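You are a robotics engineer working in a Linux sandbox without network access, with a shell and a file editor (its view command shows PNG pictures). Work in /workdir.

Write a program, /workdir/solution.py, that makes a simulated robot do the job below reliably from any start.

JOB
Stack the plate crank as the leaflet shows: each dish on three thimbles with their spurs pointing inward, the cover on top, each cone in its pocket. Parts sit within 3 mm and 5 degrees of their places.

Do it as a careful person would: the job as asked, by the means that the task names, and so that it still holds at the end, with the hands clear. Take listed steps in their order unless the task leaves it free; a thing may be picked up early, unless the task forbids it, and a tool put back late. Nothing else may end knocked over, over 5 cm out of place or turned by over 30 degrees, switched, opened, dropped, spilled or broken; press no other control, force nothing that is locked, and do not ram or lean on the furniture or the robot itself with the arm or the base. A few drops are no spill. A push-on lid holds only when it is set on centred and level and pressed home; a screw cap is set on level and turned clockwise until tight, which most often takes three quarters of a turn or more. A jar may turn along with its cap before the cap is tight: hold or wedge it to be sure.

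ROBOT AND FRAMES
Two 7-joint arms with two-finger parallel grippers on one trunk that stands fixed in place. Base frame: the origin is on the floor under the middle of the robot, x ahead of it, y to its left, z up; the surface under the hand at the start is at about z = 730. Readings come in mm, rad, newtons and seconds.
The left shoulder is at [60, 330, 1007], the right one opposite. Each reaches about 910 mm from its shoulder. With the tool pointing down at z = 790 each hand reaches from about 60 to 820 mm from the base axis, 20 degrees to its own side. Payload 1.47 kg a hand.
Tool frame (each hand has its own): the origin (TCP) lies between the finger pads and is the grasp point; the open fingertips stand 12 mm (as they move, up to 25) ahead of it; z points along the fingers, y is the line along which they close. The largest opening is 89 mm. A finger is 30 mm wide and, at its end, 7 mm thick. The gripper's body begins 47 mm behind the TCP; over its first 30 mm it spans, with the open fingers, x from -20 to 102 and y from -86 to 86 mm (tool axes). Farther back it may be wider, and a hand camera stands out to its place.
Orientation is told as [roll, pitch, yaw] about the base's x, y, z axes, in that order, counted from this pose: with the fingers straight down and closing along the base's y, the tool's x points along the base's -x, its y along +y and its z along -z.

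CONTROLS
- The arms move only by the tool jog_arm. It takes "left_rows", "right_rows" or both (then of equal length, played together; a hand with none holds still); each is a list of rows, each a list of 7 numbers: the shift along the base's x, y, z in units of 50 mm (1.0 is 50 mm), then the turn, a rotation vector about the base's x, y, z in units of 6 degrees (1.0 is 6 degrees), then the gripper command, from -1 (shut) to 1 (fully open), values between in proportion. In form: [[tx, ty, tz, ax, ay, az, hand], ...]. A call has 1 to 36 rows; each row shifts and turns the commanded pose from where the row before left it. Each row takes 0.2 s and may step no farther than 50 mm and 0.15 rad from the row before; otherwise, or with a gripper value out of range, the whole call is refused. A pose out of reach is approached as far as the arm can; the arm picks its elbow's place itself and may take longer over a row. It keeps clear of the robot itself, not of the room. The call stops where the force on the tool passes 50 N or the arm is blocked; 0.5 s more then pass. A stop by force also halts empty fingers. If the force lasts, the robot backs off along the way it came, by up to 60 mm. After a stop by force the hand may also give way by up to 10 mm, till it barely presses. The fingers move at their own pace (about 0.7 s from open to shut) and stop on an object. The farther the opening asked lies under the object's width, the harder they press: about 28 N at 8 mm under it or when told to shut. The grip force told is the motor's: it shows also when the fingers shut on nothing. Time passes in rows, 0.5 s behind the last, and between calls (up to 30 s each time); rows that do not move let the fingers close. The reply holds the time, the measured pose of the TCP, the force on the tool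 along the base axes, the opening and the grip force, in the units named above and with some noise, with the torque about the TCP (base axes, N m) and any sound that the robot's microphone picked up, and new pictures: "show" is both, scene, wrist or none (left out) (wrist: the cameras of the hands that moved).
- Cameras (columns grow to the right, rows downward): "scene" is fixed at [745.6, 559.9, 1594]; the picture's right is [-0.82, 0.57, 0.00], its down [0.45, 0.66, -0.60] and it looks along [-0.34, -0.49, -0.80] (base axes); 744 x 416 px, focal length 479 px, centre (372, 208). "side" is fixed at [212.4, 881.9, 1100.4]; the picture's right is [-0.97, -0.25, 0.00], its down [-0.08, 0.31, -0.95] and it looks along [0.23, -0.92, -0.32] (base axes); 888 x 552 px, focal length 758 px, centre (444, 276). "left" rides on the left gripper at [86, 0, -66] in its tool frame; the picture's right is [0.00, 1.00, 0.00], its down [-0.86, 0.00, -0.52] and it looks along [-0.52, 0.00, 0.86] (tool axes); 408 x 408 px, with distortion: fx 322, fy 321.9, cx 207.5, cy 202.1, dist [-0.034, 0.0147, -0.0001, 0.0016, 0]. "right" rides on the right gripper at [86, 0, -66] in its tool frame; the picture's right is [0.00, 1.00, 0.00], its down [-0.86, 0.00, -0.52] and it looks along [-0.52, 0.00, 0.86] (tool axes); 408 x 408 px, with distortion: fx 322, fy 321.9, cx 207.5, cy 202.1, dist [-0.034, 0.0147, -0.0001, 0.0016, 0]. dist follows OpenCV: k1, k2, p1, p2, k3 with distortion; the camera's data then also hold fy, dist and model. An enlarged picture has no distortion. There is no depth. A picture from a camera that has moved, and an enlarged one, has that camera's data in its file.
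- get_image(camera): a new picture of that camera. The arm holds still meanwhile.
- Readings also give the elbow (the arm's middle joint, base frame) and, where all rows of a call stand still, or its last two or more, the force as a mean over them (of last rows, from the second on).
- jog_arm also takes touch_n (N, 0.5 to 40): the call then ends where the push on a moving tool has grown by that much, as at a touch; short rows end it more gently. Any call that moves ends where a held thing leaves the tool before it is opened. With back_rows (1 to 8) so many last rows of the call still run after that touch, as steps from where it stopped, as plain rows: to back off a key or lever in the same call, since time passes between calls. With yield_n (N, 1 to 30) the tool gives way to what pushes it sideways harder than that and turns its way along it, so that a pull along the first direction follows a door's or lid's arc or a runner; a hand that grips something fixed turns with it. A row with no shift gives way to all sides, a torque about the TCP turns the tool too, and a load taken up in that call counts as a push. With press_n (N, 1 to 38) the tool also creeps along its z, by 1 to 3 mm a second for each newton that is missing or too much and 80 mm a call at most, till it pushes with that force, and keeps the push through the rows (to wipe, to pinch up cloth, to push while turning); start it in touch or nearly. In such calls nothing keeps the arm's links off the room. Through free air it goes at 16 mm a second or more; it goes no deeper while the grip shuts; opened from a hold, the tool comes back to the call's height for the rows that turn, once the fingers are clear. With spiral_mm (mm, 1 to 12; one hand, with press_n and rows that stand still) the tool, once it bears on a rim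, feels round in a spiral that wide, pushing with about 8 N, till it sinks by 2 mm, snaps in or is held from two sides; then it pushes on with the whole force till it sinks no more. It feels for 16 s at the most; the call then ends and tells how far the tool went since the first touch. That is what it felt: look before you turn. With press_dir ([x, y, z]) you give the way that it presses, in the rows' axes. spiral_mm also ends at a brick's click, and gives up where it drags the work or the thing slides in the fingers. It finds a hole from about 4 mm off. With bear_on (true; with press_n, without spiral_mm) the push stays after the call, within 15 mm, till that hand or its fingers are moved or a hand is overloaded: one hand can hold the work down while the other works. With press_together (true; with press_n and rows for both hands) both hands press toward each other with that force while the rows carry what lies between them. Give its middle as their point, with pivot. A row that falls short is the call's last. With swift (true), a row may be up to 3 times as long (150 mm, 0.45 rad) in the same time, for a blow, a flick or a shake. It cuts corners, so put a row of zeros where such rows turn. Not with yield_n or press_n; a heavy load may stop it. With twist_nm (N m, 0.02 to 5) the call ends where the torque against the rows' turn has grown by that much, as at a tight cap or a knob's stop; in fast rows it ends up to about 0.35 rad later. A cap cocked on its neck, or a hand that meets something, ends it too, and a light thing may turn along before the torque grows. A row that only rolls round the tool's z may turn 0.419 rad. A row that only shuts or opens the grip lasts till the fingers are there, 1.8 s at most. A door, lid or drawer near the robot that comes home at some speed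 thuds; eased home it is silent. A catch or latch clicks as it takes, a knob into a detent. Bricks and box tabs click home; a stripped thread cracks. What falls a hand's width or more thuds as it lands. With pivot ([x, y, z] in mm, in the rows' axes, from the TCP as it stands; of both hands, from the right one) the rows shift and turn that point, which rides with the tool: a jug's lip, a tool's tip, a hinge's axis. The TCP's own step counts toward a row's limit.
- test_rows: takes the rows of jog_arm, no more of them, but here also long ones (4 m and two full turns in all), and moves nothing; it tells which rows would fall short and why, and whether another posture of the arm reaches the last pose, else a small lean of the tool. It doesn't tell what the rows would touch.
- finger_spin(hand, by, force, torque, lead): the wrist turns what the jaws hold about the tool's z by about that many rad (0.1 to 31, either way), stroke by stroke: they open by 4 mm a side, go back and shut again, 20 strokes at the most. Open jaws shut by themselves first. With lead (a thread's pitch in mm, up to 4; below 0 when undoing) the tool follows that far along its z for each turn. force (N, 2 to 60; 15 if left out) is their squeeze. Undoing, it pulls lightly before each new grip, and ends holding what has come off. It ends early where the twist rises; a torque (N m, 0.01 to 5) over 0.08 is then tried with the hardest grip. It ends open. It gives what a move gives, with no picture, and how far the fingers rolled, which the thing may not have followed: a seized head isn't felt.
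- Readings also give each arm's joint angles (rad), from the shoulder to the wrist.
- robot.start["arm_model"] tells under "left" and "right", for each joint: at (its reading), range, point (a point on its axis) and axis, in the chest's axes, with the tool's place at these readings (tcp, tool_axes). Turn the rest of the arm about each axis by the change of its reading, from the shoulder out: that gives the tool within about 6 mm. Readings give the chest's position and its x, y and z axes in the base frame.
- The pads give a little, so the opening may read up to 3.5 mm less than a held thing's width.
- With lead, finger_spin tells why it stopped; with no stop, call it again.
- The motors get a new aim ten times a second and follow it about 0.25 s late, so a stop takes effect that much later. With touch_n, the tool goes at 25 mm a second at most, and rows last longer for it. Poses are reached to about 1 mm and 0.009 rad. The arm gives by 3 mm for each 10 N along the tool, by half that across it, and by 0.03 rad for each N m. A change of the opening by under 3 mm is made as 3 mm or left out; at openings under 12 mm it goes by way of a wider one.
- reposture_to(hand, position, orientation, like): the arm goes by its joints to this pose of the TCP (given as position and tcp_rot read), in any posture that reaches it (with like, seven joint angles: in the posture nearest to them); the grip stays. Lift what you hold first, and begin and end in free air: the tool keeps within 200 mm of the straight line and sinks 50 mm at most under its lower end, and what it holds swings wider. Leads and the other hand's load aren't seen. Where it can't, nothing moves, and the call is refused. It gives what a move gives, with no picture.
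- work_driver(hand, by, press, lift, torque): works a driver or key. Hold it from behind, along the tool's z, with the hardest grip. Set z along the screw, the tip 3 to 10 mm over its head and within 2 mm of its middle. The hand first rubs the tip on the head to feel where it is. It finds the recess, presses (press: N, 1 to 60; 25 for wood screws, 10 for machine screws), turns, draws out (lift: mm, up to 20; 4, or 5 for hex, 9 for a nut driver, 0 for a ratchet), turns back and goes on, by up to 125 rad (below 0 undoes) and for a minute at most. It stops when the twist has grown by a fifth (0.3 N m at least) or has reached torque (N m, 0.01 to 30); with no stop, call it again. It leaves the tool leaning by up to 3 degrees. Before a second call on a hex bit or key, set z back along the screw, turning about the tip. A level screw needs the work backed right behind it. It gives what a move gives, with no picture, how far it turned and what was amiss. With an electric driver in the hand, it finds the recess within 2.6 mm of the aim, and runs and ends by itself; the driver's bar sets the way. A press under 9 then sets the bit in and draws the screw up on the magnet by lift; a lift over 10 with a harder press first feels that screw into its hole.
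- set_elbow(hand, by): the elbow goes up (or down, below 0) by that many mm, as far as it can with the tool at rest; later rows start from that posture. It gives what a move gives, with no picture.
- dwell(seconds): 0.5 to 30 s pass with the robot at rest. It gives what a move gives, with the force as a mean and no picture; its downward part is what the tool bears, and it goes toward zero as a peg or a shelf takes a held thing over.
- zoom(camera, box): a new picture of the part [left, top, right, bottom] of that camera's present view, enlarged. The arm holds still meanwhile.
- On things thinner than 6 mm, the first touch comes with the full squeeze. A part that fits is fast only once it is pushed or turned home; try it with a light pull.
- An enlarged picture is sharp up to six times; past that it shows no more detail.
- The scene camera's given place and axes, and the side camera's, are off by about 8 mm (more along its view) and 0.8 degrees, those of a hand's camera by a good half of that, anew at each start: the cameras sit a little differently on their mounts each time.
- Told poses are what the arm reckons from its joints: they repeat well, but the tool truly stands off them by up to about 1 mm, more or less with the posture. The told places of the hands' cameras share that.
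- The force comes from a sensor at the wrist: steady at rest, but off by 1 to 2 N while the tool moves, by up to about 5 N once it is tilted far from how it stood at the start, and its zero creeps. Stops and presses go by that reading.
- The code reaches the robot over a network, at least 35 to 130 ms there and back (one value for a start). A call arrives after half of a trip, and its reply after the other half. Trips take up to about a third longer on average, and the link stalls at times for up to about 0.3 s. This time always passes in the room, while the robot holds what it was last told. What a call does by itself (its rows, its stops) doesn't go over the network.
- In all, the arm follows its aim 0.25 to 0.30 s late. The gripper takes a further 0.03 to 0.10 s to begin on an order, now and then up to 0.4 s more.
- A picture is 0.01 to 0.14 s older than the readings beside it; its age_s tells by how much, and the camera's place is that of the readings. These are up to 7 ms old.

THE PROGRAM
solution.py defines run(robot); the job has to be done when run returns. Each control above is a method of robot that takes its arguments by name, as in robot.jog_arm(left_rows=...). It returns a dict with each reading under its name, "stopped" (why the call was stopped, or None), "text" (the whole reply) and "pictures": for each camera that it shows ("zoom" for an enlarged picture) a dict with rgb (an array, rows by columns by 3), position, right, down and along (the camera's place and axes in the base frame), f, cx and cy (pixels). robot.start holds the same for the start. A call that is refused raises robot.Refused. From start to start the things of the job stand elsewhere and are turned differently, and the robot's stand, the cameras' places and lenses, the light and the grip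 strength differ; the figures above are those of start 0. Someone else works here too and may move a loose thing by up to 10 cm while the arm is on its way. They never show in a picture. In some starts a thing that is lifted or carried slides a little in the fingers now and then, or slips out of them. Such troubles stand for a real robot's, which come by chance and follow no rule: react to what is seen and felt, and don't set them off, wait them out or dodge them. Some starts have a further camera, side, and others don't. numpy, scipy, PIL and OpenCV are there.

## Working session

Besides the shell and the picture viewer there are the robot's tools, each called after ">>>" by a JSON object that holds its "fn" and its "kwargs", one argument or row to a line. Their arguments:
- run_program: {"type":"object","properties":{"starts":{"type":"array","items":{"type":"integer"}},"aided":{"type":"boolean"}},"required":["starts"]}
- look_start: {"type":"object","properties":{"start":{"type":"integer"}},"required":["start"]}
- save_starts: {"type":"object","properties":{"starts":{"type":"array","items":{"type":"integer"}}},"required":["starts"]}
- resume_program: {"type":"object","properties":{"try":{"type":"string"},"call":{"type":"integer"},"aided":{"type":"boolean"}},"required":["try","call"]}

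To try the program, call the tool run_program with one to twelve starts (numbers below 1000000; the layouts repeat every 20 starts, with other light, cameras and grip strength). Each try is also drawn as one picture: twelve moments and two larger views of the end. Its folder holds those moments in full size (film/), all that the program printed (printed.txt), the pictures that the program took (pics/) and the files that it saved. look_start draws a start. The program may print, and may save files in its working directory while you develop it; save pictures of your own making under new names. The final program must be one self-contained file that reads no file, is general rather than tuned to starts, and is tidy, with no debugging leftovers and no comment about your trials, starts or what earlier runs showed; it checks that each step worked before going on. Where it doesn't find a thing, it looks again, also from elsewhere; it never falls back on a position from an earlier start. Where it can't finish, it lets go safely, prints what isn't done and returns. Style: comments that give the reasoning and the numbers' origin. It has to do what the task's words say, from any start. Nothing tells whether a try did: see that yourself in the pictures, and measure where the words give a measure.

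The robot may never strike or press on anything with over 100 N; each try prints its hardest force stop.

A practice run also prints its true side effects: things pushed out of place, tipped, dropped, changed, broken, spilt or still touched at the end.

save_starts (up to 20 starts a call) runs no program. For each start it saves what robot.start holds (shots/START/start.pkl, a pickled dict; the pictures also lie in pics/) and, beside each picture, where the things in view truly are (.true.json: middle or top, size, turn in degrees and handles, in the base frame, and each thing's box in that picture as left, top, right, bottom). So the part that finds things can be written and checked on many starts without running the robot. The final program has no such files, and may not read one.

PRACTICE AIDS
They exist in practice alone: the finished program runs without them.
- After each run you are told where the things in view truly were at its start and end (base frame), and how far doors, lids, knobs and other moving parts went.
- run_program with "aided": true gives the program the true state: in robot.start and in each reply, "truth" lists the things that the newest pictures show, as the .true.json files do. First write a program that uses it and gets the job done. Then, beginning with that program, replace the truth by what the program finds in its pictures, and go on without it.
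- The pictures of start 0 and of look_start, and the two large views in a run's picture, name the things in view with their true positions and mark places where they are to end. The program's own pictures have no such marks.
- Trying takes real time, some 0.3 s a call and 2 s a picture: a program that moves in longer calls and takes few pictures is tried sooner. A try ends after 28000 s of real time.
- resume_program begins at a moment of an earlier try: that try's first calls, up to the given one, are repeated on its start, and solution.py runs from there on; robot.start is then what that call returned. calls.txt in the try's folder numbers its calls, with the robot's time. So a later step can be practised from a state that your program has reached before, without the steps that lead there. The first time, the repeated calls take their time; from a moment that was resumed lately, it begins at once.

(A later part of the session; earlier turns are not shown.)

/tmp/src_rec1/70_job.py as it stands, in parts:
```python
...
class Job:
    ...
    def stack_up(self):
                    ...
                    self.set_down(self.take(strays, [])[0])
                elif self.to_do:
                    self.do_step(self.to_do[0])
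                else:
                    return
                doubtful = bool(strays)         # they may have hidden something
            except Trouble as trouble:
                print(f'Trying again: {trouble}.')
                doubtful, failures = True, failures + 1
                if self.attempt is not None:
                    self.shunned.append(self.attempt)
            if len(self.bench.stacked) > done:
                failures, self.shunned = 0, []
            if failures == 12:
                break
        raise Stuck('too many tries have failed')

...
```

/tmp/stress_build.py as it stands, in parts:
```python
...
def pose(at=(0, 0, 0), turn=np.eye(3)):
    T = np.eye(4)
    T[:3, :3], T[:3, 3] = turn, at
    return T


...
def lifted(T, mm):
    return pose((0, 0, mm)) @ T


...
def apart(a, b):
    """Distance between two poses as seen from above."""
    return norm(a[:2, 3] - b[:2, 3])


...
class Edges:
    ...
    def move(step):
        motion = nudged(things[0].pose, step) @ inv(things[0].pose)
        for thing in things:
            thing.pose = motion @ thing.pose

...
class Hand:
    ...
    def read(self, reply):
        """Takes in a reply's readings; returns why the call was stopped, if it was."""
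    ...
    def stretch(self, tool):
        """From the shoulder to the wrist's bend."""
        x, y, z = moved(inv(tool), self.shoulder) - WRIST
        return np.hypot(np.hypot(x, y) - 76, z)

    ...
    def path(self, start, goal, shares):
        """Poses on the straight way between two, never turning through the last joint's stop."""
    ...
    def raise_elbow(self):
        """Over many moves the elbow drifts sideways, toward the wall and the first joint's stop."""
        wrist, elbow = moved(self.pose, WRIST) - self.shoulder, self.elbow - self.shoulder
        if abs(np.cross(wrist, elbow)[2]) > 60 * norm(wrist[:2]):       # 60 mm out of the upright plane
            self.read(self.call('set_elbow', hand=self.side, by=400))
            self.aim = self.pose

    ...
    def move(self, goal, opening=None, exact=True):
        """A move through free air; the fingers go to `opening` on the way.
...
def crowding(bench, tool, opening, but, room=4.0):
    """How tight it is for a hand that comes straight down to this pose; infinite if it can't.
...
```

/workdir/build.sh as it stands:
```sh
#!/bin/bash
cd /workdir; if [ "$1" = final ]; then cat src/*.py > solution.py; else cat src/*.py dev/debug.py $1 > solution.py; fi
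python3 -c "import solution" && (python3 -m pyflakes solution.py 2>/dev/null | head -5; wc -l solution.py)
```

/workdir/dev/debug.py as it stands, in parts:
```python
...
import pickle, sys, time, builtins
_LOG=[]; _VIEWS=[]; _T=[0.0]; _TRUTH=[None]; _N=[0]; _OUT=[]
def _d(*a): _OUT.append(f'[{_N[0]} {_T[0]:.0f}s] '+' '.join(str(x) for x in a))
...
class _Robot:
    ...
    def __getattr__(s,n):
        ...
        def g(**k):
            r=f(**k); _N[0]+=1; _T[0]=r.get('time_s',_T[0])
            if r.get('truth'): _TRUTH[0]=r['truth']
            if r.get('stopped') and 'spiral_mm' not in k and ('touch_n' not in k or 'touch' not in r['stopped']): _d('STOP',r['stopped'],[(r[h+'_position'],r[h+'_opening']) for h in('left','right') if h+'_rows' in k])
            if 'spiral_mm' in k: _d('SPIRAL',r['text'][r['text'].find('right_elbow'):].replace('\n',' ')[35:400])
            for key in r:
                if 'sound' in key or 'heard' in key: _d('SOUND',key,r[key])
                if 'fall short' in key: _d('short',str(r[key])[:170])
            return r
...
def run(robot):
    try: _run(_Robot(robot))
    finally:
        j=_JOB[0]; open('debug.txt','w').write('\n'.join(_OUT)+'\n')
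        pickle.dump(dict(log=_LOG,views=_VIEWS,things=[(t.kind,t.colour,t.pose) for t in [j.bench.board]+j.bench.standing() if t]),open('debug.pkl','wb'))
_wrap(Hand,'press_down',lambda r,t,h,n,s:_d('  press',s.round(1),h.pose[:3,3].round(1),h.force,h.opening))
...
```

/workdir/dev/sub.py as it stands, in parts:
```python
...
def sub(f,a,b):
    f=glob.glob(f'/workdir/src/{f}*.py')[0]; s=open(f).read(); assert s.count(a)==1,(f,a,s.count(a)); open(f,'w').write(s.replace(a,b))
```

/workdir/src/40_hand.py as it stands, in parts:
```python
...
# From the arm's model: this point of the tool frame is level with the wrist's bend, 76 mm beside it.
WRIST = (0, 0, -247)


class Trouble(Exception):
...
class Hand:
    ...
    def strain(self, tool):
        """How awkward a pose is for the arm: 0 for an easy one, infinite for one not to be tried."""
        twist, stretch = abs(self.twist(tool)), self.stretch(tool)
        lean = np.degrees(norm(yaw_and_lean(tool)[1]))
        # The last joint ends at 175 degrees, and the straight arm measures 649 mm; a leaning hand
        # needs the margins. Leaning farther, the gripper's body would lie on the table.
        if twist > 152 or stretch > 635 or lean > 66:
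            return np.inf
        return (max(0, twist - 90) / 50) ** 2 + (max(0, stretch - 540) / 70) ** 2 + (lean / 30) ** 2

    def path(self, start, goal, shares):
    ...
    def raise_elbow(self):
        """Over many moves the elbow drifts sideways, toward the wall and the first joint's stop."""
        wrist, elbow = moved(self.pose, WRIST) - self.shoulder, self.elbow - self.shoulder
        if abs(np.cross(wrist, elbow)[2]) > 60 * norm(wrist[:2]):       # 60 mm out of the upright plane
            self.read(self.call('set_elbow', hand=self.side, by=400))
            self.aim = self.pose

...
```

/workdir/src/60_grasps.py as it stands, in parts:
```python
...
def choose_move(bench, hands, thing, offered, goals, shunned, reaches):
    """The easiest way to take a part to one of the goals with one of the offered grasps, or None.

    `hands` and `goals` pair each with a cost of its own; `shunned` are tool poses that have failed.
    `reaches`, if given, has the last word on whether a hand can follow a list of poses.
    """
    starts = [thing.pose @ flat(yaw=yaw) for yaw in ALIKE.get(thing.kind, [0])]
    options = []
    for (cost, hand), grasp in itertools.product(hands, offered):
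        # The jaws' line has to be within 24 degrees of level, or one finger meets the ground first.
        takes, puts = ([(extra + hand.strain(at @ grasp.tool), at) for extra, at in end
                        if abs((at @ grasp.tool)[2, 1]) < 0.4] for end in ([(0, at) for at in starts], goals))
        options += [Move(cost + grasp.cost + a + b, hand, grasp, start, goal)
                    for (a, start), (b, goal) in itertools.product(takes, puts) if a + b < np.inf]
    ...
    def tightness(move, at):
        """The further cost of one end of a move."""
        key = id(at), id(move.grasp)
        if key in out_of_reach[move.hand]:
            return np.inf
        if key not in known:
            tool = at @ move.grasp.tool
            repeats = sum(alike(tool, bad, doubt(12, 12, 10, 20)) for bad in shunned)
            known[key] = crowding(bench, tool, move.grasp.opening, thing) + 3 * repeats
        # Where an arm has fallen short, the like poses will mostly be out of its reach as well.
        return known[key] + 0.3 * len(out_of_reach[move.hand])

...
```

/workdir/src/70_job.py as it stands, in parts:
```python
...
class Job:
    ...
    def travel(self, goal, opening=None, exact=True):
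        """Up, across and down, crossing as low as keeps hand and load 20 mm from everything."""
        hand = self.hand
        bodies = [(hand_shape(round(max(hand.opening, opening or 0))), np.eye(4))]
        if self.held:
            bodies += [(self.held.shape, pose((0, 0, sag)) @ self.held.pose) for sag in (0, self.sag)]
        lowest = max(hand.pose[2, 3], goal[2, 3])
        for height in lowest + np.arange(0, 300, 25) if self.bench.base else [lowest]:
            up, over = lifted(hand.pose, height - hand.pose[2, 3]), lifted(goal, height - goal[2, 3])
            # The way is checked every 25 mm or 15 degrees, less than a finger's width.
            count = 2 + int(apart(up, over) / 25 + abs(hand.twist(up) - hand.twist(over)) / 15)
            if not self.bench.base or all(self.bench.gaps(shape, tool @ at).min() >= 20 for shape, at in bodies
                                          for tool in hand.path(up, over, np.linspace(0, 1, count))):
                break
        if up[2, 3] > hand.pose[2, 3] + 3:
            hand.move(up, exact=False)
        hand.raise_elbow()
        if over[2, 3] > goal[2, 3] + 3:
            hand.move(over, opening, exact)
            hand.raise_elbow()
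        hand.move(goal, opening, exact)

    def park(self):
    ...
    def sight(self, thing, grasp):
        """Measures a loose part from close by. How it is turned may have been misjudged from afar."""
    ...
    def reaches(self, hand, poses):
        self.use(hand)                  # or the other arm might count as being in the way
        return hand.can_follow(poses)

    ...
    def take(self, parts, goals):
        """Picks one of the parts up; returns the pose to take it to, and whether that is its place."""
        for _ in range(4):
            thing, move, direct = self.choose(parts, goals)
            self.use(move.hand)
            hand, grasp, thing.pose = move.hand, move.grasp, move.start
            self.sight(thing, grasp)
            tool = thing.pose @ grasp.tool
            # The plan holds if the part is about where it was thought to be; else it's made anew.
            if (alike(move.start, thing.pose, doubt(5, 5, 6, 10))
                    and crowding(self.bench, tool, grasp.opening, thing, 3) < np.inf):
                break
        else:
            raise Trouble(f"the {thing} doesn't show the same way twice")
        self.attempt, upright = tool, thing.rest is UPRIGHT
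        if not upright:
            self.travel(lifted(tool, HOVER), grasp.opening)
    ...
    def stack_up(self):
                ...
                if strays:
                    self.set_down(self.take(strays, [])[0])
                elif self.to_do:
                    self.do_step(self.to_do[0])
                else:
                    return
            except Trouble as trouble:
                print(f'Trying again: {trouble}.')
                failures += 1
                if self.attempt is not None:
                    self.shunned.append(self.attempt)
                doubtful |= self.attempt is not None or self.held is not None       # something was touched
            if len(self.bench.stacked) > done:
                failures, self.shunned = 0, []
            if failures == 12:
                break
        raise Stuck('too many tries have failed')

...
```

```bash
cd /workdir; cat > /tmp/e.py <<'EOF'
exec(open('dev/sub.py').read())
sub('40','''        # The last joint ends at 175 degrees, and the straight arm measures 649 mm; a leaning hand
        # needs the margins. Leaning farther, the gripper's body would lie on the table.
        if twist > 152 or stretch > 635 or lean > 66:
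            return np.inf
        return (max(0, twist - 90) / 50) ** 2 + (max(0, stretch - 540) / 70) ** 2 + (lean / 30) ** 2
''','''        # The last joint ends at 175 degrees; a leaning hand needs the margin. Leaning farther, the
        # gripper's body would lie on the table.
        if twist > 152 or not FOLDED < stretch < STRETCHED or lean > 66:
            return np.inf
        return (max(0, twist - 90) / 50) ** 2 + (max(0, stretch - 540) / 70) ** 2 + (lean / 30) ** 2

    def above(self, tool, z):
        """The tool pose lifted to this height, or as near to it as the arm reaches."""
        poses = [lifted(tool, mm) for mm in np.linspace(z - tool[2, 3], 0, 10)]
        return next((at for at in poses if self.stretch(at) < STRETCHED), tool)
''')
sub('40','''WRIST = (0, 0, -247)
''','''WRIST = (0, 0, -247)
FOLDED, STRETCHED = 135.0, 635.0        # from there to the shoulder; the arm's own limits are 131 and 649
''')
sub('40','''        """Over many moves the elbow drifts sideways, toward the wall and the first joint's stop."""
''','''        """The elbow drifts sideways as the hand moves, toward the wall and the first joint's stop."""
''')
sub('70','''            up, over = lifted(hand.pose, height - hand.pose[2, 3]), lifted(goal, height - goal[2, 3])
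''','''            up, over = hand.above(hand.pose, height), hand.above(goal, height)
''')
sub('70','''        hand.raise_elbow()
        if over[2, 3] > goal[2, 3] + 3:
            hand.move(over, opening, exact)
            hand.raise_elbow()
        hand.move(goal, opening, exact)
''','''        # The elbow can swing out as far as the hand travels, and the side wall may be only 280 mm from
        # the shoulder; so it is set right every 170 mm at least.
        legs = 1 + int(apart(up, over) / 170)
        halts = hand.path(hand.aim, over, np.arange(1, legs) / legs)
        for k, tool in enumerate(halts + [over] * int(over[2, 3] > goal[2, 3] + 3) + [goal]):
            hand.raise_elbow()
            hand.move(tool, opening, exact and k >= len(halts))
''')
sub('70','''            hand, grasp, thing.pose = move.hand, move.grasp, move.start
            self.sight(thing, grasp)
''','''            hand, grasp, thing.pose = move.hand, move.grasp, move.start
            self.attempt = thing.pose @ grasp.tool
            self.sight(thing, grasp)
''')
sub('70','''                failures += 1
                if self.attempt is not None:
                    self.shunned.append(self.attempt)
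                doubtful |= self.attempt is not None or self.held is not None       # something was touched
''','''                doubtful, failures = True, failures + 1
                if self.attempt is not None:
                    self.shunned.append(self.attempt)
''')
sub('60','''            known[key] = crowding(bench, tool, move.grasp.opening, thing) + 3 * repeats
''','''            known[key] = crowding(bench, tool, move.grasp.opening, thing) + 3 * repeats if repeats < 2 else np.inf
''')
sub('60','''`shunned` are tool poses that have failed.
    `reaches`, if given, has the last word on whether a hand can follow a list of poses.
''','''`shunned` are tool poses that have failed,
    and none is tried a third time. `reaches`, if given, has the last word on whether a hand can
    follow a list of poses.
''')
s=open('dev/debug.py').read()
s=s.replace("""            if r.get('truth'): _TRUTH[0]=r['truth']
""","""            if r.get('truth'): _TRUTH[0]=r['truth']
            if 'right_elbow' in r: _ARMS.append([_N[0],n=='set_elbow']+[x for h in('left','right') for x in [*r[h+'_position'],*r[h+'_elbow'],*np.degrees(r[h+'_joint angles'])]])
""").replace("_LOG=[];","_ARMS=[]; _LOG=[];").replace("pickle.dump(dict(log=_LOG,","pickle.dump(dict(arms=_ARMS,log=_LOG,")
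open('dev/debug.py','w').write(s)
EOF
python3 /tmp/e.py; ./build.sh; awk 'length>120' src/*.py; sed -n 55,80p src/70_job.py
```

```text
1941 solution.py
        self.attempt = None             # the tool pose that is being tried
        self.shunned = []               # those that have failed in this step

    @property
    def to_do(self):
        return [step for step in self.steps if step not in self.bench.stacked]

    # ---- Getting about ----

    def travel(self, goal, opening=None, exact=True):
        """Up, across and down, crossing as low as keeps hand and load 20 mm from everything."""
        hand = self.hand
        bodies = [(hand_shape(round(max(hand.opening, opening or 0))), np.eye(4))]
        if self.held:
            bodies += [(self.held.shape, pose((0, 0, sag)) @ self.held.pose) for sag in (0, self.sag)]
        lowest = max(hand.pose[2, 3], goal[2, 3])
        for height in lowest + np.arange(0, 300, 25) if self.bench.base else [lowest]:
            up, over = hand.above(hand.pose, height), hand.above(goal, height)
            # The way is checked every 25 mm or 15 degrees, less than a finger's width.
            count = 2 + int(apart(up, over) / 25 + abs(hand.twist(up) - hand.twist(over)) / 15)
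            if not self.bench.base or all(self.bench.gaps(shape, tool @ at).min() >= 20 for shape, at in bodies
                                          for tool in hand.path(up, over, np.linspace(0, 1, count))):
                break
        if up[2, 3] > hand.pose[2, 3] + 3:
            hand.move(up, exact=False)
        # The elbow can swing out as far as the hand travels, and the side wall may be only 280 mm from
```

```bash
cd /workdir && ls && ls runs | tail -5 && wc -l src/*.py && cat build.sh
```

```text
build.sh
dev
mont.py
pics
runs
shots
solution.py
src
start0
tr.py
039_start122
039_start123
040_start116
041_start118
042_start121
   34 src/00_head.py
  186 src/10_geometry.py
  157 src/20_models.py
  320 src/30_vision.py
  216 src/40_hand.py
  214 src/50_bench.py
  146 src/60_grasps.py
  605 src/70_job.py
 1878 total
#!/bin/bash
cd /workdir; if [ "$1" = final ]; then cat src/*.py > solution.py; else cat src/*.py dev/debug.py $1 > solution.py; fi
python3 -c "import solution" && (python3 -m pyflakes solution.py 2>/dev/null | head -5; wc -l solution.py)
```

```bash
cd /workdir && cat src/00_head.py src/40_hand.py
```

```text
"""Stacks the plate crank in the order of its leaflet: four tiers of three thimbles and a dish,
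then the cover, then the three cones.

First each hand sweeps its side of the table with its own camera, and ties that camera and its
fingertips to the crank's base. Things are found by matching the edges of solid models with the
edges in the pictures. Then each step goes like this:

1. Choose a hand and a grasp that have room both where the part lies and where it goes. If there
   is none, or the part has fallen over, first stand it in a free spot.
2. Measure the part again from close by, as someone may have moved it, and pick it up.
3. Above its place, measure the part in the fingers and the stack in one picture. The errors of
   arm and camera are then the same for both, and drop out.
4. Lower it till it rests, let go, and check in another picture that it sits within the limits.

A step that fails is tried again, by preference with another grasp. After each mishap, and once
more at the end, the stack is looked over: what has fallen onto it is taken off, and what has been
knocked is set anew.

Lengths are in mm and angles in degrees, except in rotation vectors. Poses are 4 x 4 matrices in
the robot's frame unless another is named; "the base" always means the crank's base plate.
"""

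import collections
import functools
import itertools

import cv2
import numpy as np
from numpy.linalg import inv, norm
from scipy.fft import fft2, ifft2
from scipy.spatial import ConvexHull
from scipy.spatial.transform import Rotation



# ----------------------------------------------------------------------------------------------
# Moving a hand
# ----------------------------------------------------------------------------------------------

DOWN = np.diag([-1.0, 1.0, -1.0])       # the tool's axes at zero roll, pitch and yaw
OPEN = 89.0
# From the arm's model: this point of the tool frame is level with the wrist's bend, 76 mm beside it.
WRIST = (0, 0, -247)
FOLDED, STRETCHED = 135.0, 635.0        # from there to the shoulder; the arm's own limits are 131 and 649


class Trouble(Exception):
    """A step didn't work; the message says what was seen or felt."""


class Stuck(Exception):
    """The job can't go on."""


def tool_pose(at, yaw, lean=(0.0, 0.0, 0.0)):
    """Fingers down, turned by yaw about the vertical, then tipped by the rotation vector `lean`."""
    return pose(at, turn_by(lean) @ about('z', yaw) @ DOWN)


def yaw_and_lean(tool):
    """The reverse of tool_pose."""
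    axis = np.cross(-UP, tool[:3, 2])
    lean = axis * np.arctan2(norm(axis), -tool[2, 2]) / (norm(axis) + 1e-12)
    return yaw_of(turn_by(-lean) @ tool[:3, :3] @ DOWN), lean


class Hand:
    """One arm with its gripper and camera."""

    def __init__(self, robot, side):
        self.robot, self.side = robot, side
        self.sign = 1 if side == 'left' else -1
        start = robot.start
        self.shoulder = np.add(start['chest position'], start['arm_model'][side]['point'][1])
        self.offset = np.zeros(3)       # added to told positions, so that both arms agree on the base
        self.cast = np.zeros(2)         # of its camera's colours
        self.command = 1.0              # the gripper's
        self.read(start)
        self.aim = self.pose            # the commanded pose, from which the next rows count
        self.lens = start['pictures'][side]
        self.told_mount = inv(self.pose) @ camera_pose(self.lens)
        self.mount, self.mount_doubt = self.told_mount, 4.0     # the camera in the tool frame; mm

    def call(self, control, **arguments):
        try:
            return getattr(self.robot, control)(**arguments)
        except self.robot.Refused as refusal:
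            raise Trouble(f'the robot refused {control} ({refusal})') from refusal

    def read(self, reply):
        """Takes in a reply's readings; returns why the call was stopped, if it was."""
        def own(name):
            return reply[f'{self.side}_{name}']
        turn = Rotation.from_euler('xyz', own('tcp_rot')).as_matrix() @ DOWN
        self.pose = pose(self.offset + own('position'), turn)
        self.opening, self.force = own('opening'), np.array(own('wrist_force'))
        self.last_joint, self.elbow = np.degrees(own('joint angles')[6]), np.array(own('elbow'))
        return reply['stopped']

    def shift(self, by):
        """Corrects where the hand is believed to be."""
        self.offset = self.offset + by
        self.pose, self.aim = pose(by) @ self.pose, pose(by) @ self.aim

    def bearing(self, at):
        """The direction from the shoulder to a point."""
        return heading(at[:2] - self.shoulder[:2])

    def twist(self, tool):
        """The last joint's angle, near enough: 0 with the camera on the side away from the shoulder."""
        return wrap(yaw_and_lean(tool)[0] - self.bearing(tool[:3, 3]) - 180)

    def stretch(self, tool):
        """From the shoulder to the wrist's bend."""
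        x, y, z = moved(inv(tool), self.shoulder) - WRIST
        return np.hypot(np.hypot(x, y) - 76, z)

    def strain(self, tool):
        """How awkward a pose is for the arm: 0 for an easy one, infinite for one not to be tried."""
        twist, stretch = abs(self.twist(tool)), self.stretch(tool)
        lean = np.degrees(norm(yaw_and_lean(tool)[1]))
        # The last joint ends at 175 degrees; a leaning hand needs the margin. Leaning farther, the
        # gripper's body would lie on the table.
        if twist > 152 or not FOLDED < stretch < STRETCHED or lean > 66:
            return np.inf
        return (max(0, twist - 90) / 50) ** 2 + (max(0, stretch - 540) / 70) ** 2 + (lean / 30) ** 2

    def above(self, tool, z):
        """The tool pose lifted to this height, or as near to it as the arm reaches."""
        poses = [lifted(tool, mm) for mm in np.linspace(z - tool[2, 3], 0, 10)]
        return next((at for at in poses if self.stretch(at) < STRETCHED), tool)

    def path(self, start, goal, shares):
        """Poses on the straight way between two, never turning through the last joint's stop."""
        a, b = (np.r_[tool[:3, 3], self.twist(tool), yaw_and_lean(tool)[1]] for tool in (start, goal))
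        if start is self.aim:
            # Close to the stop, only the joint's own reading tells which side of it the hand is on.
            a[3] = self.sign * self.last_joint + wrap(a[3] - self.sign * self.last_joint)
        states = [a + (b - a) * share for share in shares]
        return [tool_pose(s[:3], s[3] + self.bearing(s) + 180, s[4:]) for s in states]

    def rows(self, goals, stride=45.0, turn=0.14):
        """Rows through these poses; the steps stay a little under a row's limits, 50 mm and 0.15 rad."""
        rows = []
        for start, goal in zip([self.aim] + goals, goals):
            def steps(shares):
                path = self.path(start, goal, shares)
                return np.array([step_between(*pair) for pair in zip(path, path[1:])])

            shift = norm(goal[:3, 3] - start[:3, 3])
            angle = 16 * norm(steps(np.linspace(0, 1, 17))[:, 3:], axis=1).max()
            # A short last step, 3 mm or one degree, lets the arm come to rest before the call ends.
            last = 1 / max(shift / min(3, stride), np.degrees(angle), 1)
            count = int(np.ceil(max(shift / stride, angle / turn) * (1 - last))) if last < 0.5 else 0
            shares = np.r_[np.linspace(0, 1 - last, count + 1), 1]
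            rows += [[*step[:3] / 50, *np.degrees(step[3:]) / 6, self.command] for step in steps(shares)]
        return np.array(rows).tolist()

    def jog(self, rows, **options):
        """Plays the rows, 36 a call; returns why they were stopped, if they were."""
        for first in range(0, len(rows), 36):
            part = rows[first:first + 36]
            stopped = self.read(self.call('jog_arm', **{f'{self.side}_rows': part}, **options))
            for row in part:
                self.aim = nudged(self.aim, np.r_[np.multiply(row[:3], 50), np.radians(row[3:6]) * 6])
            # The arm rests up to 1 mm off its aim, anew after each move. Counting from the reading
            # would pass that on to the next move, so the reading only draws the aim toward it,
            # unless the arm has missed by about twice its precision.
            miss = step_between(self.aim, self.pose)
            fell_short = stopped or norm(miss[:3]) > 2 or norm(miss[3:]) > 0.015
            self.aim = nudged(self.aim, miss * (1 if fell_short else 0.3))
            if stopped:
                return stopped
        return None

    def raise_elbow(self):
        """The elbow drifts sideways as the hand moves, toward the wall and the first joint's stop."""
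        wrist, elbow = moved(self.pose, WRIST) - self.shoulder, self.elbow - self.shoulder
        if abs(np.cross(wrist, elbow)[2]) > 60 * norm(wrist[:2]):       # 60 mm out of the upright plane
            self.read(self.call('set_elbow', hand=self.side, by=400))
            self.aim = self.pose

    def can_follow(self, goals):
        """Whether the arm reaches all along this way. Nothing moves, so the rows may be long."""
        reply = self.call('test_rows', **{f'{self.side}_rows': self.rows(goals, 500, 0.8)[:36]})
        return not reply.get(f'{self.side} hand would fall short')

    def move(self, goal, opening=None, exact=True):
        """A move through free air; the fingers go to `opening` on the way.

        An `exact` one has failed if it misses by four times the arm's precision.
        """
        if opening is not None:
            self.set_command(opening)
        stopped = self.jog(self.rows([goal]))
        miss = step_between(self.pose, goal)
        if stopped or exact and (norm(miss[:3]) > 4 or norm(miss[3:]) > 0.04):
            raise Trouble(f'the {self.side} hand ended {norm(miss[:3]):.0f} mm from its goal'
                          f' ({stopped or "out of reach"})')

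    def feel(self, goal, newtons, stride):
        """A slow move that ends at a touch; returns whether there was one.

        The force reads up to 2 N off on the way, so 3 N is the lightest touch that can be trusted.
        Without a touch the hand has to arrive, or a part might be let go in mid air; rubbing and
        the arm's give account for up to 6 mm.
        """
        touched = bool(self.jog(self.rows([goal], stride), touch_n=newtons))
        miss = norm(goal[:3, 3] - self.pose[:3, 3])
        if not touched and miss > 6:
            raise Trouble(f'the {self.side} hand ended {miss:.0f} mm from its goal without a touch')
        return touched

    def press_down(self, newtons, shift):
        """Presses down while shifting sideways; the still rows give a steady reading of the force."""
        rows = [[*step / 50, 0, 0, 0, self.command] for step in (shift, *np.zeros((3, 3)))]
        self.jog(np.array(rows).tolist(), press_n=newtons, press_dir=[0, 0, -1])

    def set_command(self, opening):
        """The opening is linear in the command, from -0.6 mm (pressed shut) to 89 mm."""
        self.command = float(np.clip((opening + 0.6) / 44.8 - 1, -1, 1))

    def fingers(self, opening):
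        self.set_command(opening)
        self.jog([[0.0] * 6 + [self.command]])

    def facing(self, point, distance, yaw, tip=0.0):
        """The tool pose that has the point in mid picture, with the hand tipped about the jaws' line."""
        turn = about('z', yaw) @ DOWN @ about('y', tip)
        return pose(point - turn @ moved(self.told_mount, (0, 0, distance)), turn)

    def look(self, points=None, margin=8.0):
        """A view of these points and `margin` mm round them, or the camera's whole view.

        Even that is taken as an enlarged picture, since those are free of distortion.
        """
        size = self.lens['rgb'].shape[0]
        box = [0, 0, size, size]
        if points is not None:
            local = moved(inv(self.pose @ self.mount), points)
            depth = np.maximum(local[:, 2:], 30)
            lens = self.lens
            pixels = lens['f'] * local[:, :2] / depth + (lens['cx'], lens['cy'])
            low, high = np.clip(pixels.min(0), 0, size), np.clip(pixels.max(0), 0, size)
            # Enlarging past four times adds blur and grain rather than detail.
            half = int(np.clip((high - low).max() / 2 + margin * lens['f'] / depth.mean(), size // 8, size // 2))
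            u, v = np.clip((low + high) / 2, half, size - half).astype(int).tolist()
            box = [u - half, v - half, u + half, v + half]
        return View(self, self.call('zoom', camera=self.side, box=box)['pictures']['zoom'])
```

```bash
cd /workdir && cat src/70_job.py | sed -n 1,330p
```

```text
# ----------------------------------------------------------------------------------------------
# The job
# ----------------------------------------------------------------------------------------------

# Parts and places are looked at from this height over the final pose: there the tips are clear of
# the tallest part, and the camera is still near enough to measure to half a millimetre.
HOVER = 45.0
# How far a part goes down in touch with others: a peg, the columns round a dish, a pocket.
TRAVEL_IN = {'thimble': 9.0, 'dish': 30.0, 'cover': 9.0, 'cone': 6.0}
# How much lower a part may hang after sliding in the fingers; a dish then tips about its wall.
SAG = {'thimble': 8.0, 'dish': 35.0, 'cover': 8.0, 'cone': 8.0}
# Shares of matched edges. An edge between faces that are lit alike doesn't show, so a right fit
# matches only a half to four fifths of them; a wrong one matches a third at best.
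CLEAR = 0.4         # tells by itself that a part is there
FAIR = 0.3          # will do for a large thing, or where the grip or a touch tells so too


def leaflet_steps():
    """Each part in the leaflet's order, with its place in the base's frame."""
    for tier, colour in enumerate(DISHES):
        z = PLATE_TOP + tier * TIER
        for x, y, _ in COLUMNS:
            yield Thing('thimble', flat(x, y, z, heading((-x, -y))))
        yield Thing('dish', flat(z=z + SPUR_TOP), colour)
    yield Thing('cover', flat(z=PLATE_TOP + len(DISHES) * TIER))
    for (x, y, _), colour in zip(POCKETS, CONES):
        yield Thing('cone', flat(x, y, PLATE_TOP), colour)


def levelled(at):
    """The base lies flat on the board, whatever a fit makes of its height and tilt."""
    return flat(*at[:2, 3], BOARD_Z, yaw_of(at))


def misfit(thing, goal, views, others, yaws):
    """How far a part sits from its goal, in mm and degrees; infinitely far if it doesn't show there."""
    spin = 0.01 if thing.kind == 'dish' else 4
    share = best_fit(thing, [goal @ flat(yaw=yaw) for yaw in yaws], views, doubt(1.5, 0.8, 1.5, spin), others, 3)
    if share < FAIR or not rightly_coloured(thing, views):
        return np.inf, np.inf
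    error = step_between(goal, thing.pose)
    return norm(error[:3]), np.degrees(norm(error[3:]))


class Job:
    def __init__(self, robot):
        self.right, self.left = Hand(robot, 'right'), Hand(robot, 'left')
        self.hand = self.left           # the one at work; the other one waits at its own side
        self.bench = Bench()
        self.steps = list(leaflet_steps())
        self.held = None                # the part in the hand, with its pose in the tool frame
        self.width = 0.0                # of the held part between the jaws
        self.sag = 0.0                  # how much lower than believed it may hang
        self.attempt = None             # the tool pose that is being tried
        self.shunned = []               # those that have failed in this step

    @property
    def to_do(self):
        return [step for step in self.steps if step not in self.bench.stacked]

    # ---- Getting about ----

    def travel(self, goal, opening=None, exact=True):
        """Up, across and down, crossing as low as keeps hand and load 20 mm from everything."""
        hand = self.hand
        bodies = [(hand_shape(round(max(hand.opening, opening or 0))), np.eye(4))]
        if self.held:
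            bodies += [(self.held.shape, pose((0, 0, sag)) @ self.held.pose) for sag in (0, self.sag)]
        lowest = max(hand.pose[2, 3], goal[2, 3])
        for height in lowest + np.arange(0, 300, 25) if self.bench.base else [lowest]:
            up, over = hand.above(hand.pose, height), hand.above(goal, height)
            # The way is checked every 25 mm or 15 degrees, less than a finger's width.
            count = 2 + int(apart(up, over) / 25 + abs(hand.twist(up) - hand.twist(over)) / 15)
            if not self.bench.base or all(self.bench.gaps(shape, tool @ at).min() >= 20 for shape, at in bodies
                                          for tool in hand.path(up, over, np.linspace(0, 1, count))):
                break
        if up[2, 3] > hand.pose[2, 3] + 3:
            hand.move(up, exact=False)
        # The elbow can swing out as far as the hand travels, and the side wall may be only 280 mm from
        # the shoulder; so it is set right every 170 mm at least.
        legs = 1 + int(apart(up, over) / 170)
        halts = hand.path(hand.aim, over, np.arange(1, legs) / legs)
        for k, tool in enumerate(halts + [over] * int(over[2, 3] > goal[2, 3] + 3) + [goal]):
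            hand.raise_elbow()
            hand.move(tool, opening, exact and k >= len(halts))

    def park(self):
        """Beside the board's end and well above it, out of the other arm's way."""
        at = np.array([350.0, 470.0 * self.hand.sign, 1000.0])
        if norm(self.hand.pose[:3, 3] - at) > 30:
            self.travel(tool_pose(at, self.hand.bearing(at) + 180), exact=False)

    def use(self, hand):
        if hand is not self.hand:
            self.park()
            self.hand = hand

    def look_down(self, x, y, height=350.0):
        """The camera is mounted at 31 degrees to the fingers; tipped by that, it looks straight down."""
        self.travel(self.hand.facing((x, y, BOARD_Z), height, 180, 31), None if self.held else OPEN, exact=False)
        return self.hand.look()

    # ---- Finding things ----

    def sweep(self, hand, shift=0.0):
        """Views from 350 mm, 440 mm wide: most of this hand's side of the table shows in two or more."""
        self.use(hand)
        ys = (-40, -260, -480) if hand is self.right else (370, 150)
        return [self.look_down(x + shift / 2, y + shift)
                for k, y in enumerate(ys) for x in (370, 600)[::-1 if k % 2 else 1]]

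    def views_round(self, point):
        """Three views about 120 mm apart, which together tell heights; kept within easy reach."""
        x, y = np.clip(point[0], 320, 620), point[1]
        return [self.look_down(x + dx, y + dy, 330) for dx, dy in ((-40, -70), (60, 0), (-40, 70))]

    def calibrate(self):
        """Ties this hand and its camera to the base: by one touch, and by views from four sides."""
        hand, base = self.hand, self.bench.base
        middle = base.pose[:3, 3]
        # The shut tips touch the plate between its pegs. A miss of over 4 mm is no error of the
        # arm, but the board or a peg.
        plate = tool_pose(middle + (0, 0, PLATE_TOP + fingertips(0)), hand.bearing(middle) + 60)
        self.travel(lifted(plate, 60), 0)
        hand.move(lifted(plate, 10))
        touched = hand.feel(lifted(plate, -8), 3, 1.5)
        error = plate[2, 3] - hand.pose[2, 3]
        hand.move(lifted(plate, 60))
        if not touched or abs(error) > 4:
            raise Trouble('the base is not where it was seen')
        hand.shift((0, 0, error))
        # An error of the mount turns with the hand while the base doesn't, and the two distances
        # tell its shift from its tilt.
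        views = []
        for twist, distance in ((-140, 270), (-60, 210), (60, 270), (140, 210)):
            tool = hand.facing(moved(base.pose, (20, 0, PLATE_TOP)), distance, hand.bearing(middle) + 180 + twist)
            self.travel(tool, OPEN, exact=False)
            views.append(hand.look())
        seen = base.at(base.pose)
        fit([seen], views, doubt(15, 0.05, 0.05, 4), reach=12, calibrate=True)
        if min(fit([seen.at(seen.pose)], [view], doubt(0.5, 0.5, 0.1, 0.2), reach=1)[0] for view in views) < CLEAR:
            hand.mount = hand.told_mount
            raise Trouble('the views of the base disagree')
        hand.mount_doubt = 1.0
        # The rack's bare ceramic serves as a grey card.
        rack = moved(seen.pose, [[(98, y, 21) for y in range(-60, 61, 5)]])
        hand.cast = hand.cast + np.median(np.vstack([view.tint(rack)[0] for view in views]), 0) - TINTS['ceramic']
        # Each arm's told positions are up to about 1 mm off; the second one adopts the first one's.
        if hand is self.left and apart(seen.pose, base.pose) < 5:
            hand.shift(base.pose[:3, 3] - seen.pose[:3, 3])
        else:
            base.pose = levelled(seen.pose)

    def find_base(self, views):
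        """Before calibration the camera may be 15 mm off along its view, hence three heights."""
        share, base = max((find_one('base', views, WORK_AREA, range(0, 360, 5), BOARD_Z + dz, 8)
                           for dz in (0, -12, 12)), key=lambda found: found[0])
        if share < FAIR:
            raise Trouble("the base doesn't show")
        self.bench.base = self.bench.base or base
        self.bench.move_stack(levelled(base.pose))

    def tie_to_base(self, views):
        """Finds the base and calibrates on it; the base may be moved meanwhile, so this may take several tries."""
        bench = self.bench
        for shift in (0, 60, -60, 30):
            try:
                if not bench.base:
                    self.find_base(self.sweep(self.hand, shift) if shift else views)
                elif shift:
                    self.find_base(self.views_round(bench.base.middle + (shift / 2, 0, 0)))
                self.calibrate()
                return
            except Trouble as trouble:
                print(f'Looking again: {trouble}.')
        raise Stuck("the base can't be found")

    def find_leaflet(self):
        """The hands have to keep clear of it. It's seen slantwise from over the board, to take it all in."""
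        hand, y = self.hand, self.bench.base.pose[1, 3]
        for shift in (-90, -200, 20):
            self.travel(hand.facing((750, y + shift, 860), 420, hand.bearing((500, y)) - 35, -12), exact=False)
            share, leaflet = find_one('leaflet', [hand.look()], BEHIND_BOARD, np.arange(-15, 15.1, 1.5), TABLE_Z, 15)
            if share > CLEAR:
                return leaflet
        print('No leaflet shows behind the board.')
        return None

    def survey(self):
        """Finds the base, the leaflet, the board and the parts."""
        bench, views = self.bench, self.sweep(self.right)
        self.tie_to_base(views)
        bench.leaflet = self.find_leaflet()
        views += self.sweep(self.left)
        self.tie_to_base(views)
        for shift in (0, 70, -70):
            if shift:
                views = self.sweep(self.right, shift) + self.sweep(self.left, shift)
            # The board lies along the table's edge; 0.75 degrees move its ends by 6 mm, within a fit's reach.
            share, board = find_one('board', views, WORK_AREA, np.arange(-9, 9.1, 0.75), TABLE_Z, 8)
            if share > FAIR:
                break
        else:
            raise Stuck("the board can't be found")
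        bench.board = board
        # Fallen parts are slow to search for; that is done when a part is missed.
        bench.take_stock(views, WORK_AREA, fallen=False, leniency=0.65)

    def look_round(self, point):
        """A part isn't where it was: it may have been moved by 100 mm, or have fallen near here."""
        self.bench.take_stock(self.views_round(point), area_round(point))

    def candidates(self, wanted):
        """The parts that would do. The nearest to the stack go first, while the stack is still low.

        If none is known, the whole table is searched again, each time from other places.
        """
        for shift in (0, 70, -70, None):
            parts = [t for t in self.bench.loose if (t.kind, t.colour) == (wanted.kind, wanted.colour)]
            if parts:
                return sorted(parts, key=lambda t: (not t.sure, apart(t.pose, self.bench.base.pose)))
            if shift is not None:
                views = self.sweep(self.right, shift) + self.sweep(self.left, shift)
                self.bench.take_stock(views, WORK_AREA, leniency=0.65)
        raise Stuck(f'no {wanted} can be found')

    def look_aslant(self, thing, twist):
        """A view of a part from one side, from as near as the hand has room."""
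        hand = self.hand
        for distance in (170, 220, 270, 330):
            tool = hand.facing(thing.middle, distance, hand.bearing(thing.middle) + 180 + twist)
            if crowding(self.bench, tool, 40, None, 15) < np.inf:
                break
        self.travel(tool, 40, exact=False)
        return hand.look(thing.corners, 20)

    def sight(self, thing, grasp):
        """Measures a loose part from close by. How it is turned may have been misjudged from afar."""
        if thing.rest is UPRIGHT:
            self.travel(lifted(thing.pose @ grasp.tool, HOVER), grasp.opening)
            views, spread = [self.hand.look(thing.corners, 14)], self.bench.settle(thing)
            guesses = [thing.pose @ flat(yaw=yaw) for yaw in (range(0, 360, 20) if thing.kind in SMALL else [0])]
        else:
            # A fallen part may be propped on something, and it takes two views to tell its height.
            views, spread = [self.look_aslant(thing, twist) for twist in (-110, 110)], doubt(3, 4, 6, 8)
            guesses = [thing.pose] + [thing.spot @ pose(turn=about('z', yaw) @ about('y', slope)) @ rest
                                      for yaw in (0, 180) for slope in (0, -15, 15) for rest in RESTS[thing.kind][1:]]
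        share = best_fit(thing, guesses, views, spread, self.bench.standing(thing), 6)
        if share < CLEAR or not rightly_coloured(thing, views):
            self.bench.loose.remove(thing)
            self.bench.mirages.append(thing.at(guesses[0]))
            self.look_round(thing.middle)
            raise Trouble(f"the {thing} isn't where it was seen")

    def measure_stack(self, views, others):
        """The stack as these views have it, which takes out the arm's error in this posture."""
        bench = self.bench
        still, pushed = ([thing.at(thing.pose) for thing in bench.stack] for _ in range(2))
        share, length = fit(still, views, doubt(1.2, 0.7, 0.05, 0.4), others, 3)
        # The base is loose, too. It has been pushed if a fit that may roam matches far better; such a
        # fit gains up to 0.13 from the columns' play alone, and 0.35 or more from a real push.
        fit(pushed, views, doubt(6, 0.7, 0.05, 2), others, 12)
        roaming, _ = fit(pushed, views, doubt(3, 0.7, 0.05, 1.5), others, 4)
        stack, share = (pushed, roaming) if roaming > max(share, FAIR) + 0.15 else (still, share)
        if share < FAIR or length < 60:
            self.find_base(self.views_round(bench.base.middle))
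            raise Trouble("the stack isn't where it was seen")
        if not alike(bench.base.pose, stack[0].pose, doubt(2.5, 5, 1, 2)):      # more than the arm errs
            bench.move_stack(levelled(stack[0].pose))
        return stack

    # ---- Handling parts ----

    def reaches(self, hand, poses):
        self.use(hand)                  # or the other arm might count as being in the way
        return hand.can_follow(poses)

    def plan(self, thing, goals, placing, check_reach=True):
        """The best move to one of the goals, or None. Changing hands takes time, so it costs a little."""
        hands = [(0.0 if hand is self.hand else 0.7, hand) for hand in (self.right, self.left)]
        offered = PLACING[thing.kind] + ([] if placing else MAKESHIFT[thing.kind])
        return choose_move(self.bench, hands, thing, offered, goals, self.shunned, check_reach and self.reaches)

    def plan_stop(self, thing, goals):
        """A move that stands the part up in a free spot, or else lays it so that this can be done next.

        From there it has to get on to one of the goals, if there are any.
        """
        between = (thing.pose[:3, 3] + self.bench.base.pose[:3, 3]) / 2
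        self.bench.loose.remove(thing)
        try:
            spots = self.bench.free_spots(thing, between)
            rests = [UPRIGHT] if thing.rest is UPRIGHT else [UPRIGHT, thing.rest]
            for rest, spot in itertools.product(rests, spots):
                turned = [spot @ flat(yaw=yaw) for yaw in range(0, 360, 30)]
                move = self.plan(thing, [(0, at @ rest) for at in turned], False, not goals)
                if not move:
                    continue
                if not goals:
                    return move
                # Each way of turning it there costs what the move from there on would.
                onward = goals if rest is UPRIGHT else [(0, at) for at in turned]
                moves = [(self.plan(thing.at(at @ rest), onward, rest is UPRIGHT, False), at @ rest) for at in turned]
                move = self.plan(thing, [(move.cost, stop) for move, stop in moves if move], False)
                if move and self.plan(thing.at(move.goal), onward, rest is UPRIGHT):
                    return move
        finally:
            self.bench.loose.append(thing)
        return None

    def choose(self, parts, goals):
        """The first part that the hands can take, the move, and whether it ends in the part's place."""
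        for thing in parts:
            move = thing.rest is UPRIGHT and self.plan(thing, goals, True)
            if move:
                return thing, move, True
            move = self.plan_stop(thing, goals)
            if move:
                return thing, move, False
        self.look_round(parts[0].middle)
        raise Trouble(f'the hands have no way to take the {parts[0]}')

    def take(self, parts, goals):
        """Picks one of the parts up; returns the pose to take it to, and whether that is its place."""
        for _ in range(4):
            thing, move, direct = self.choose(parts, goals)
            self.use(move.hand)
            hand, grasp, thing.pose = move.hand, move.grasp, move.start
            self.attempt = thing.pose @ grasp.tool
```

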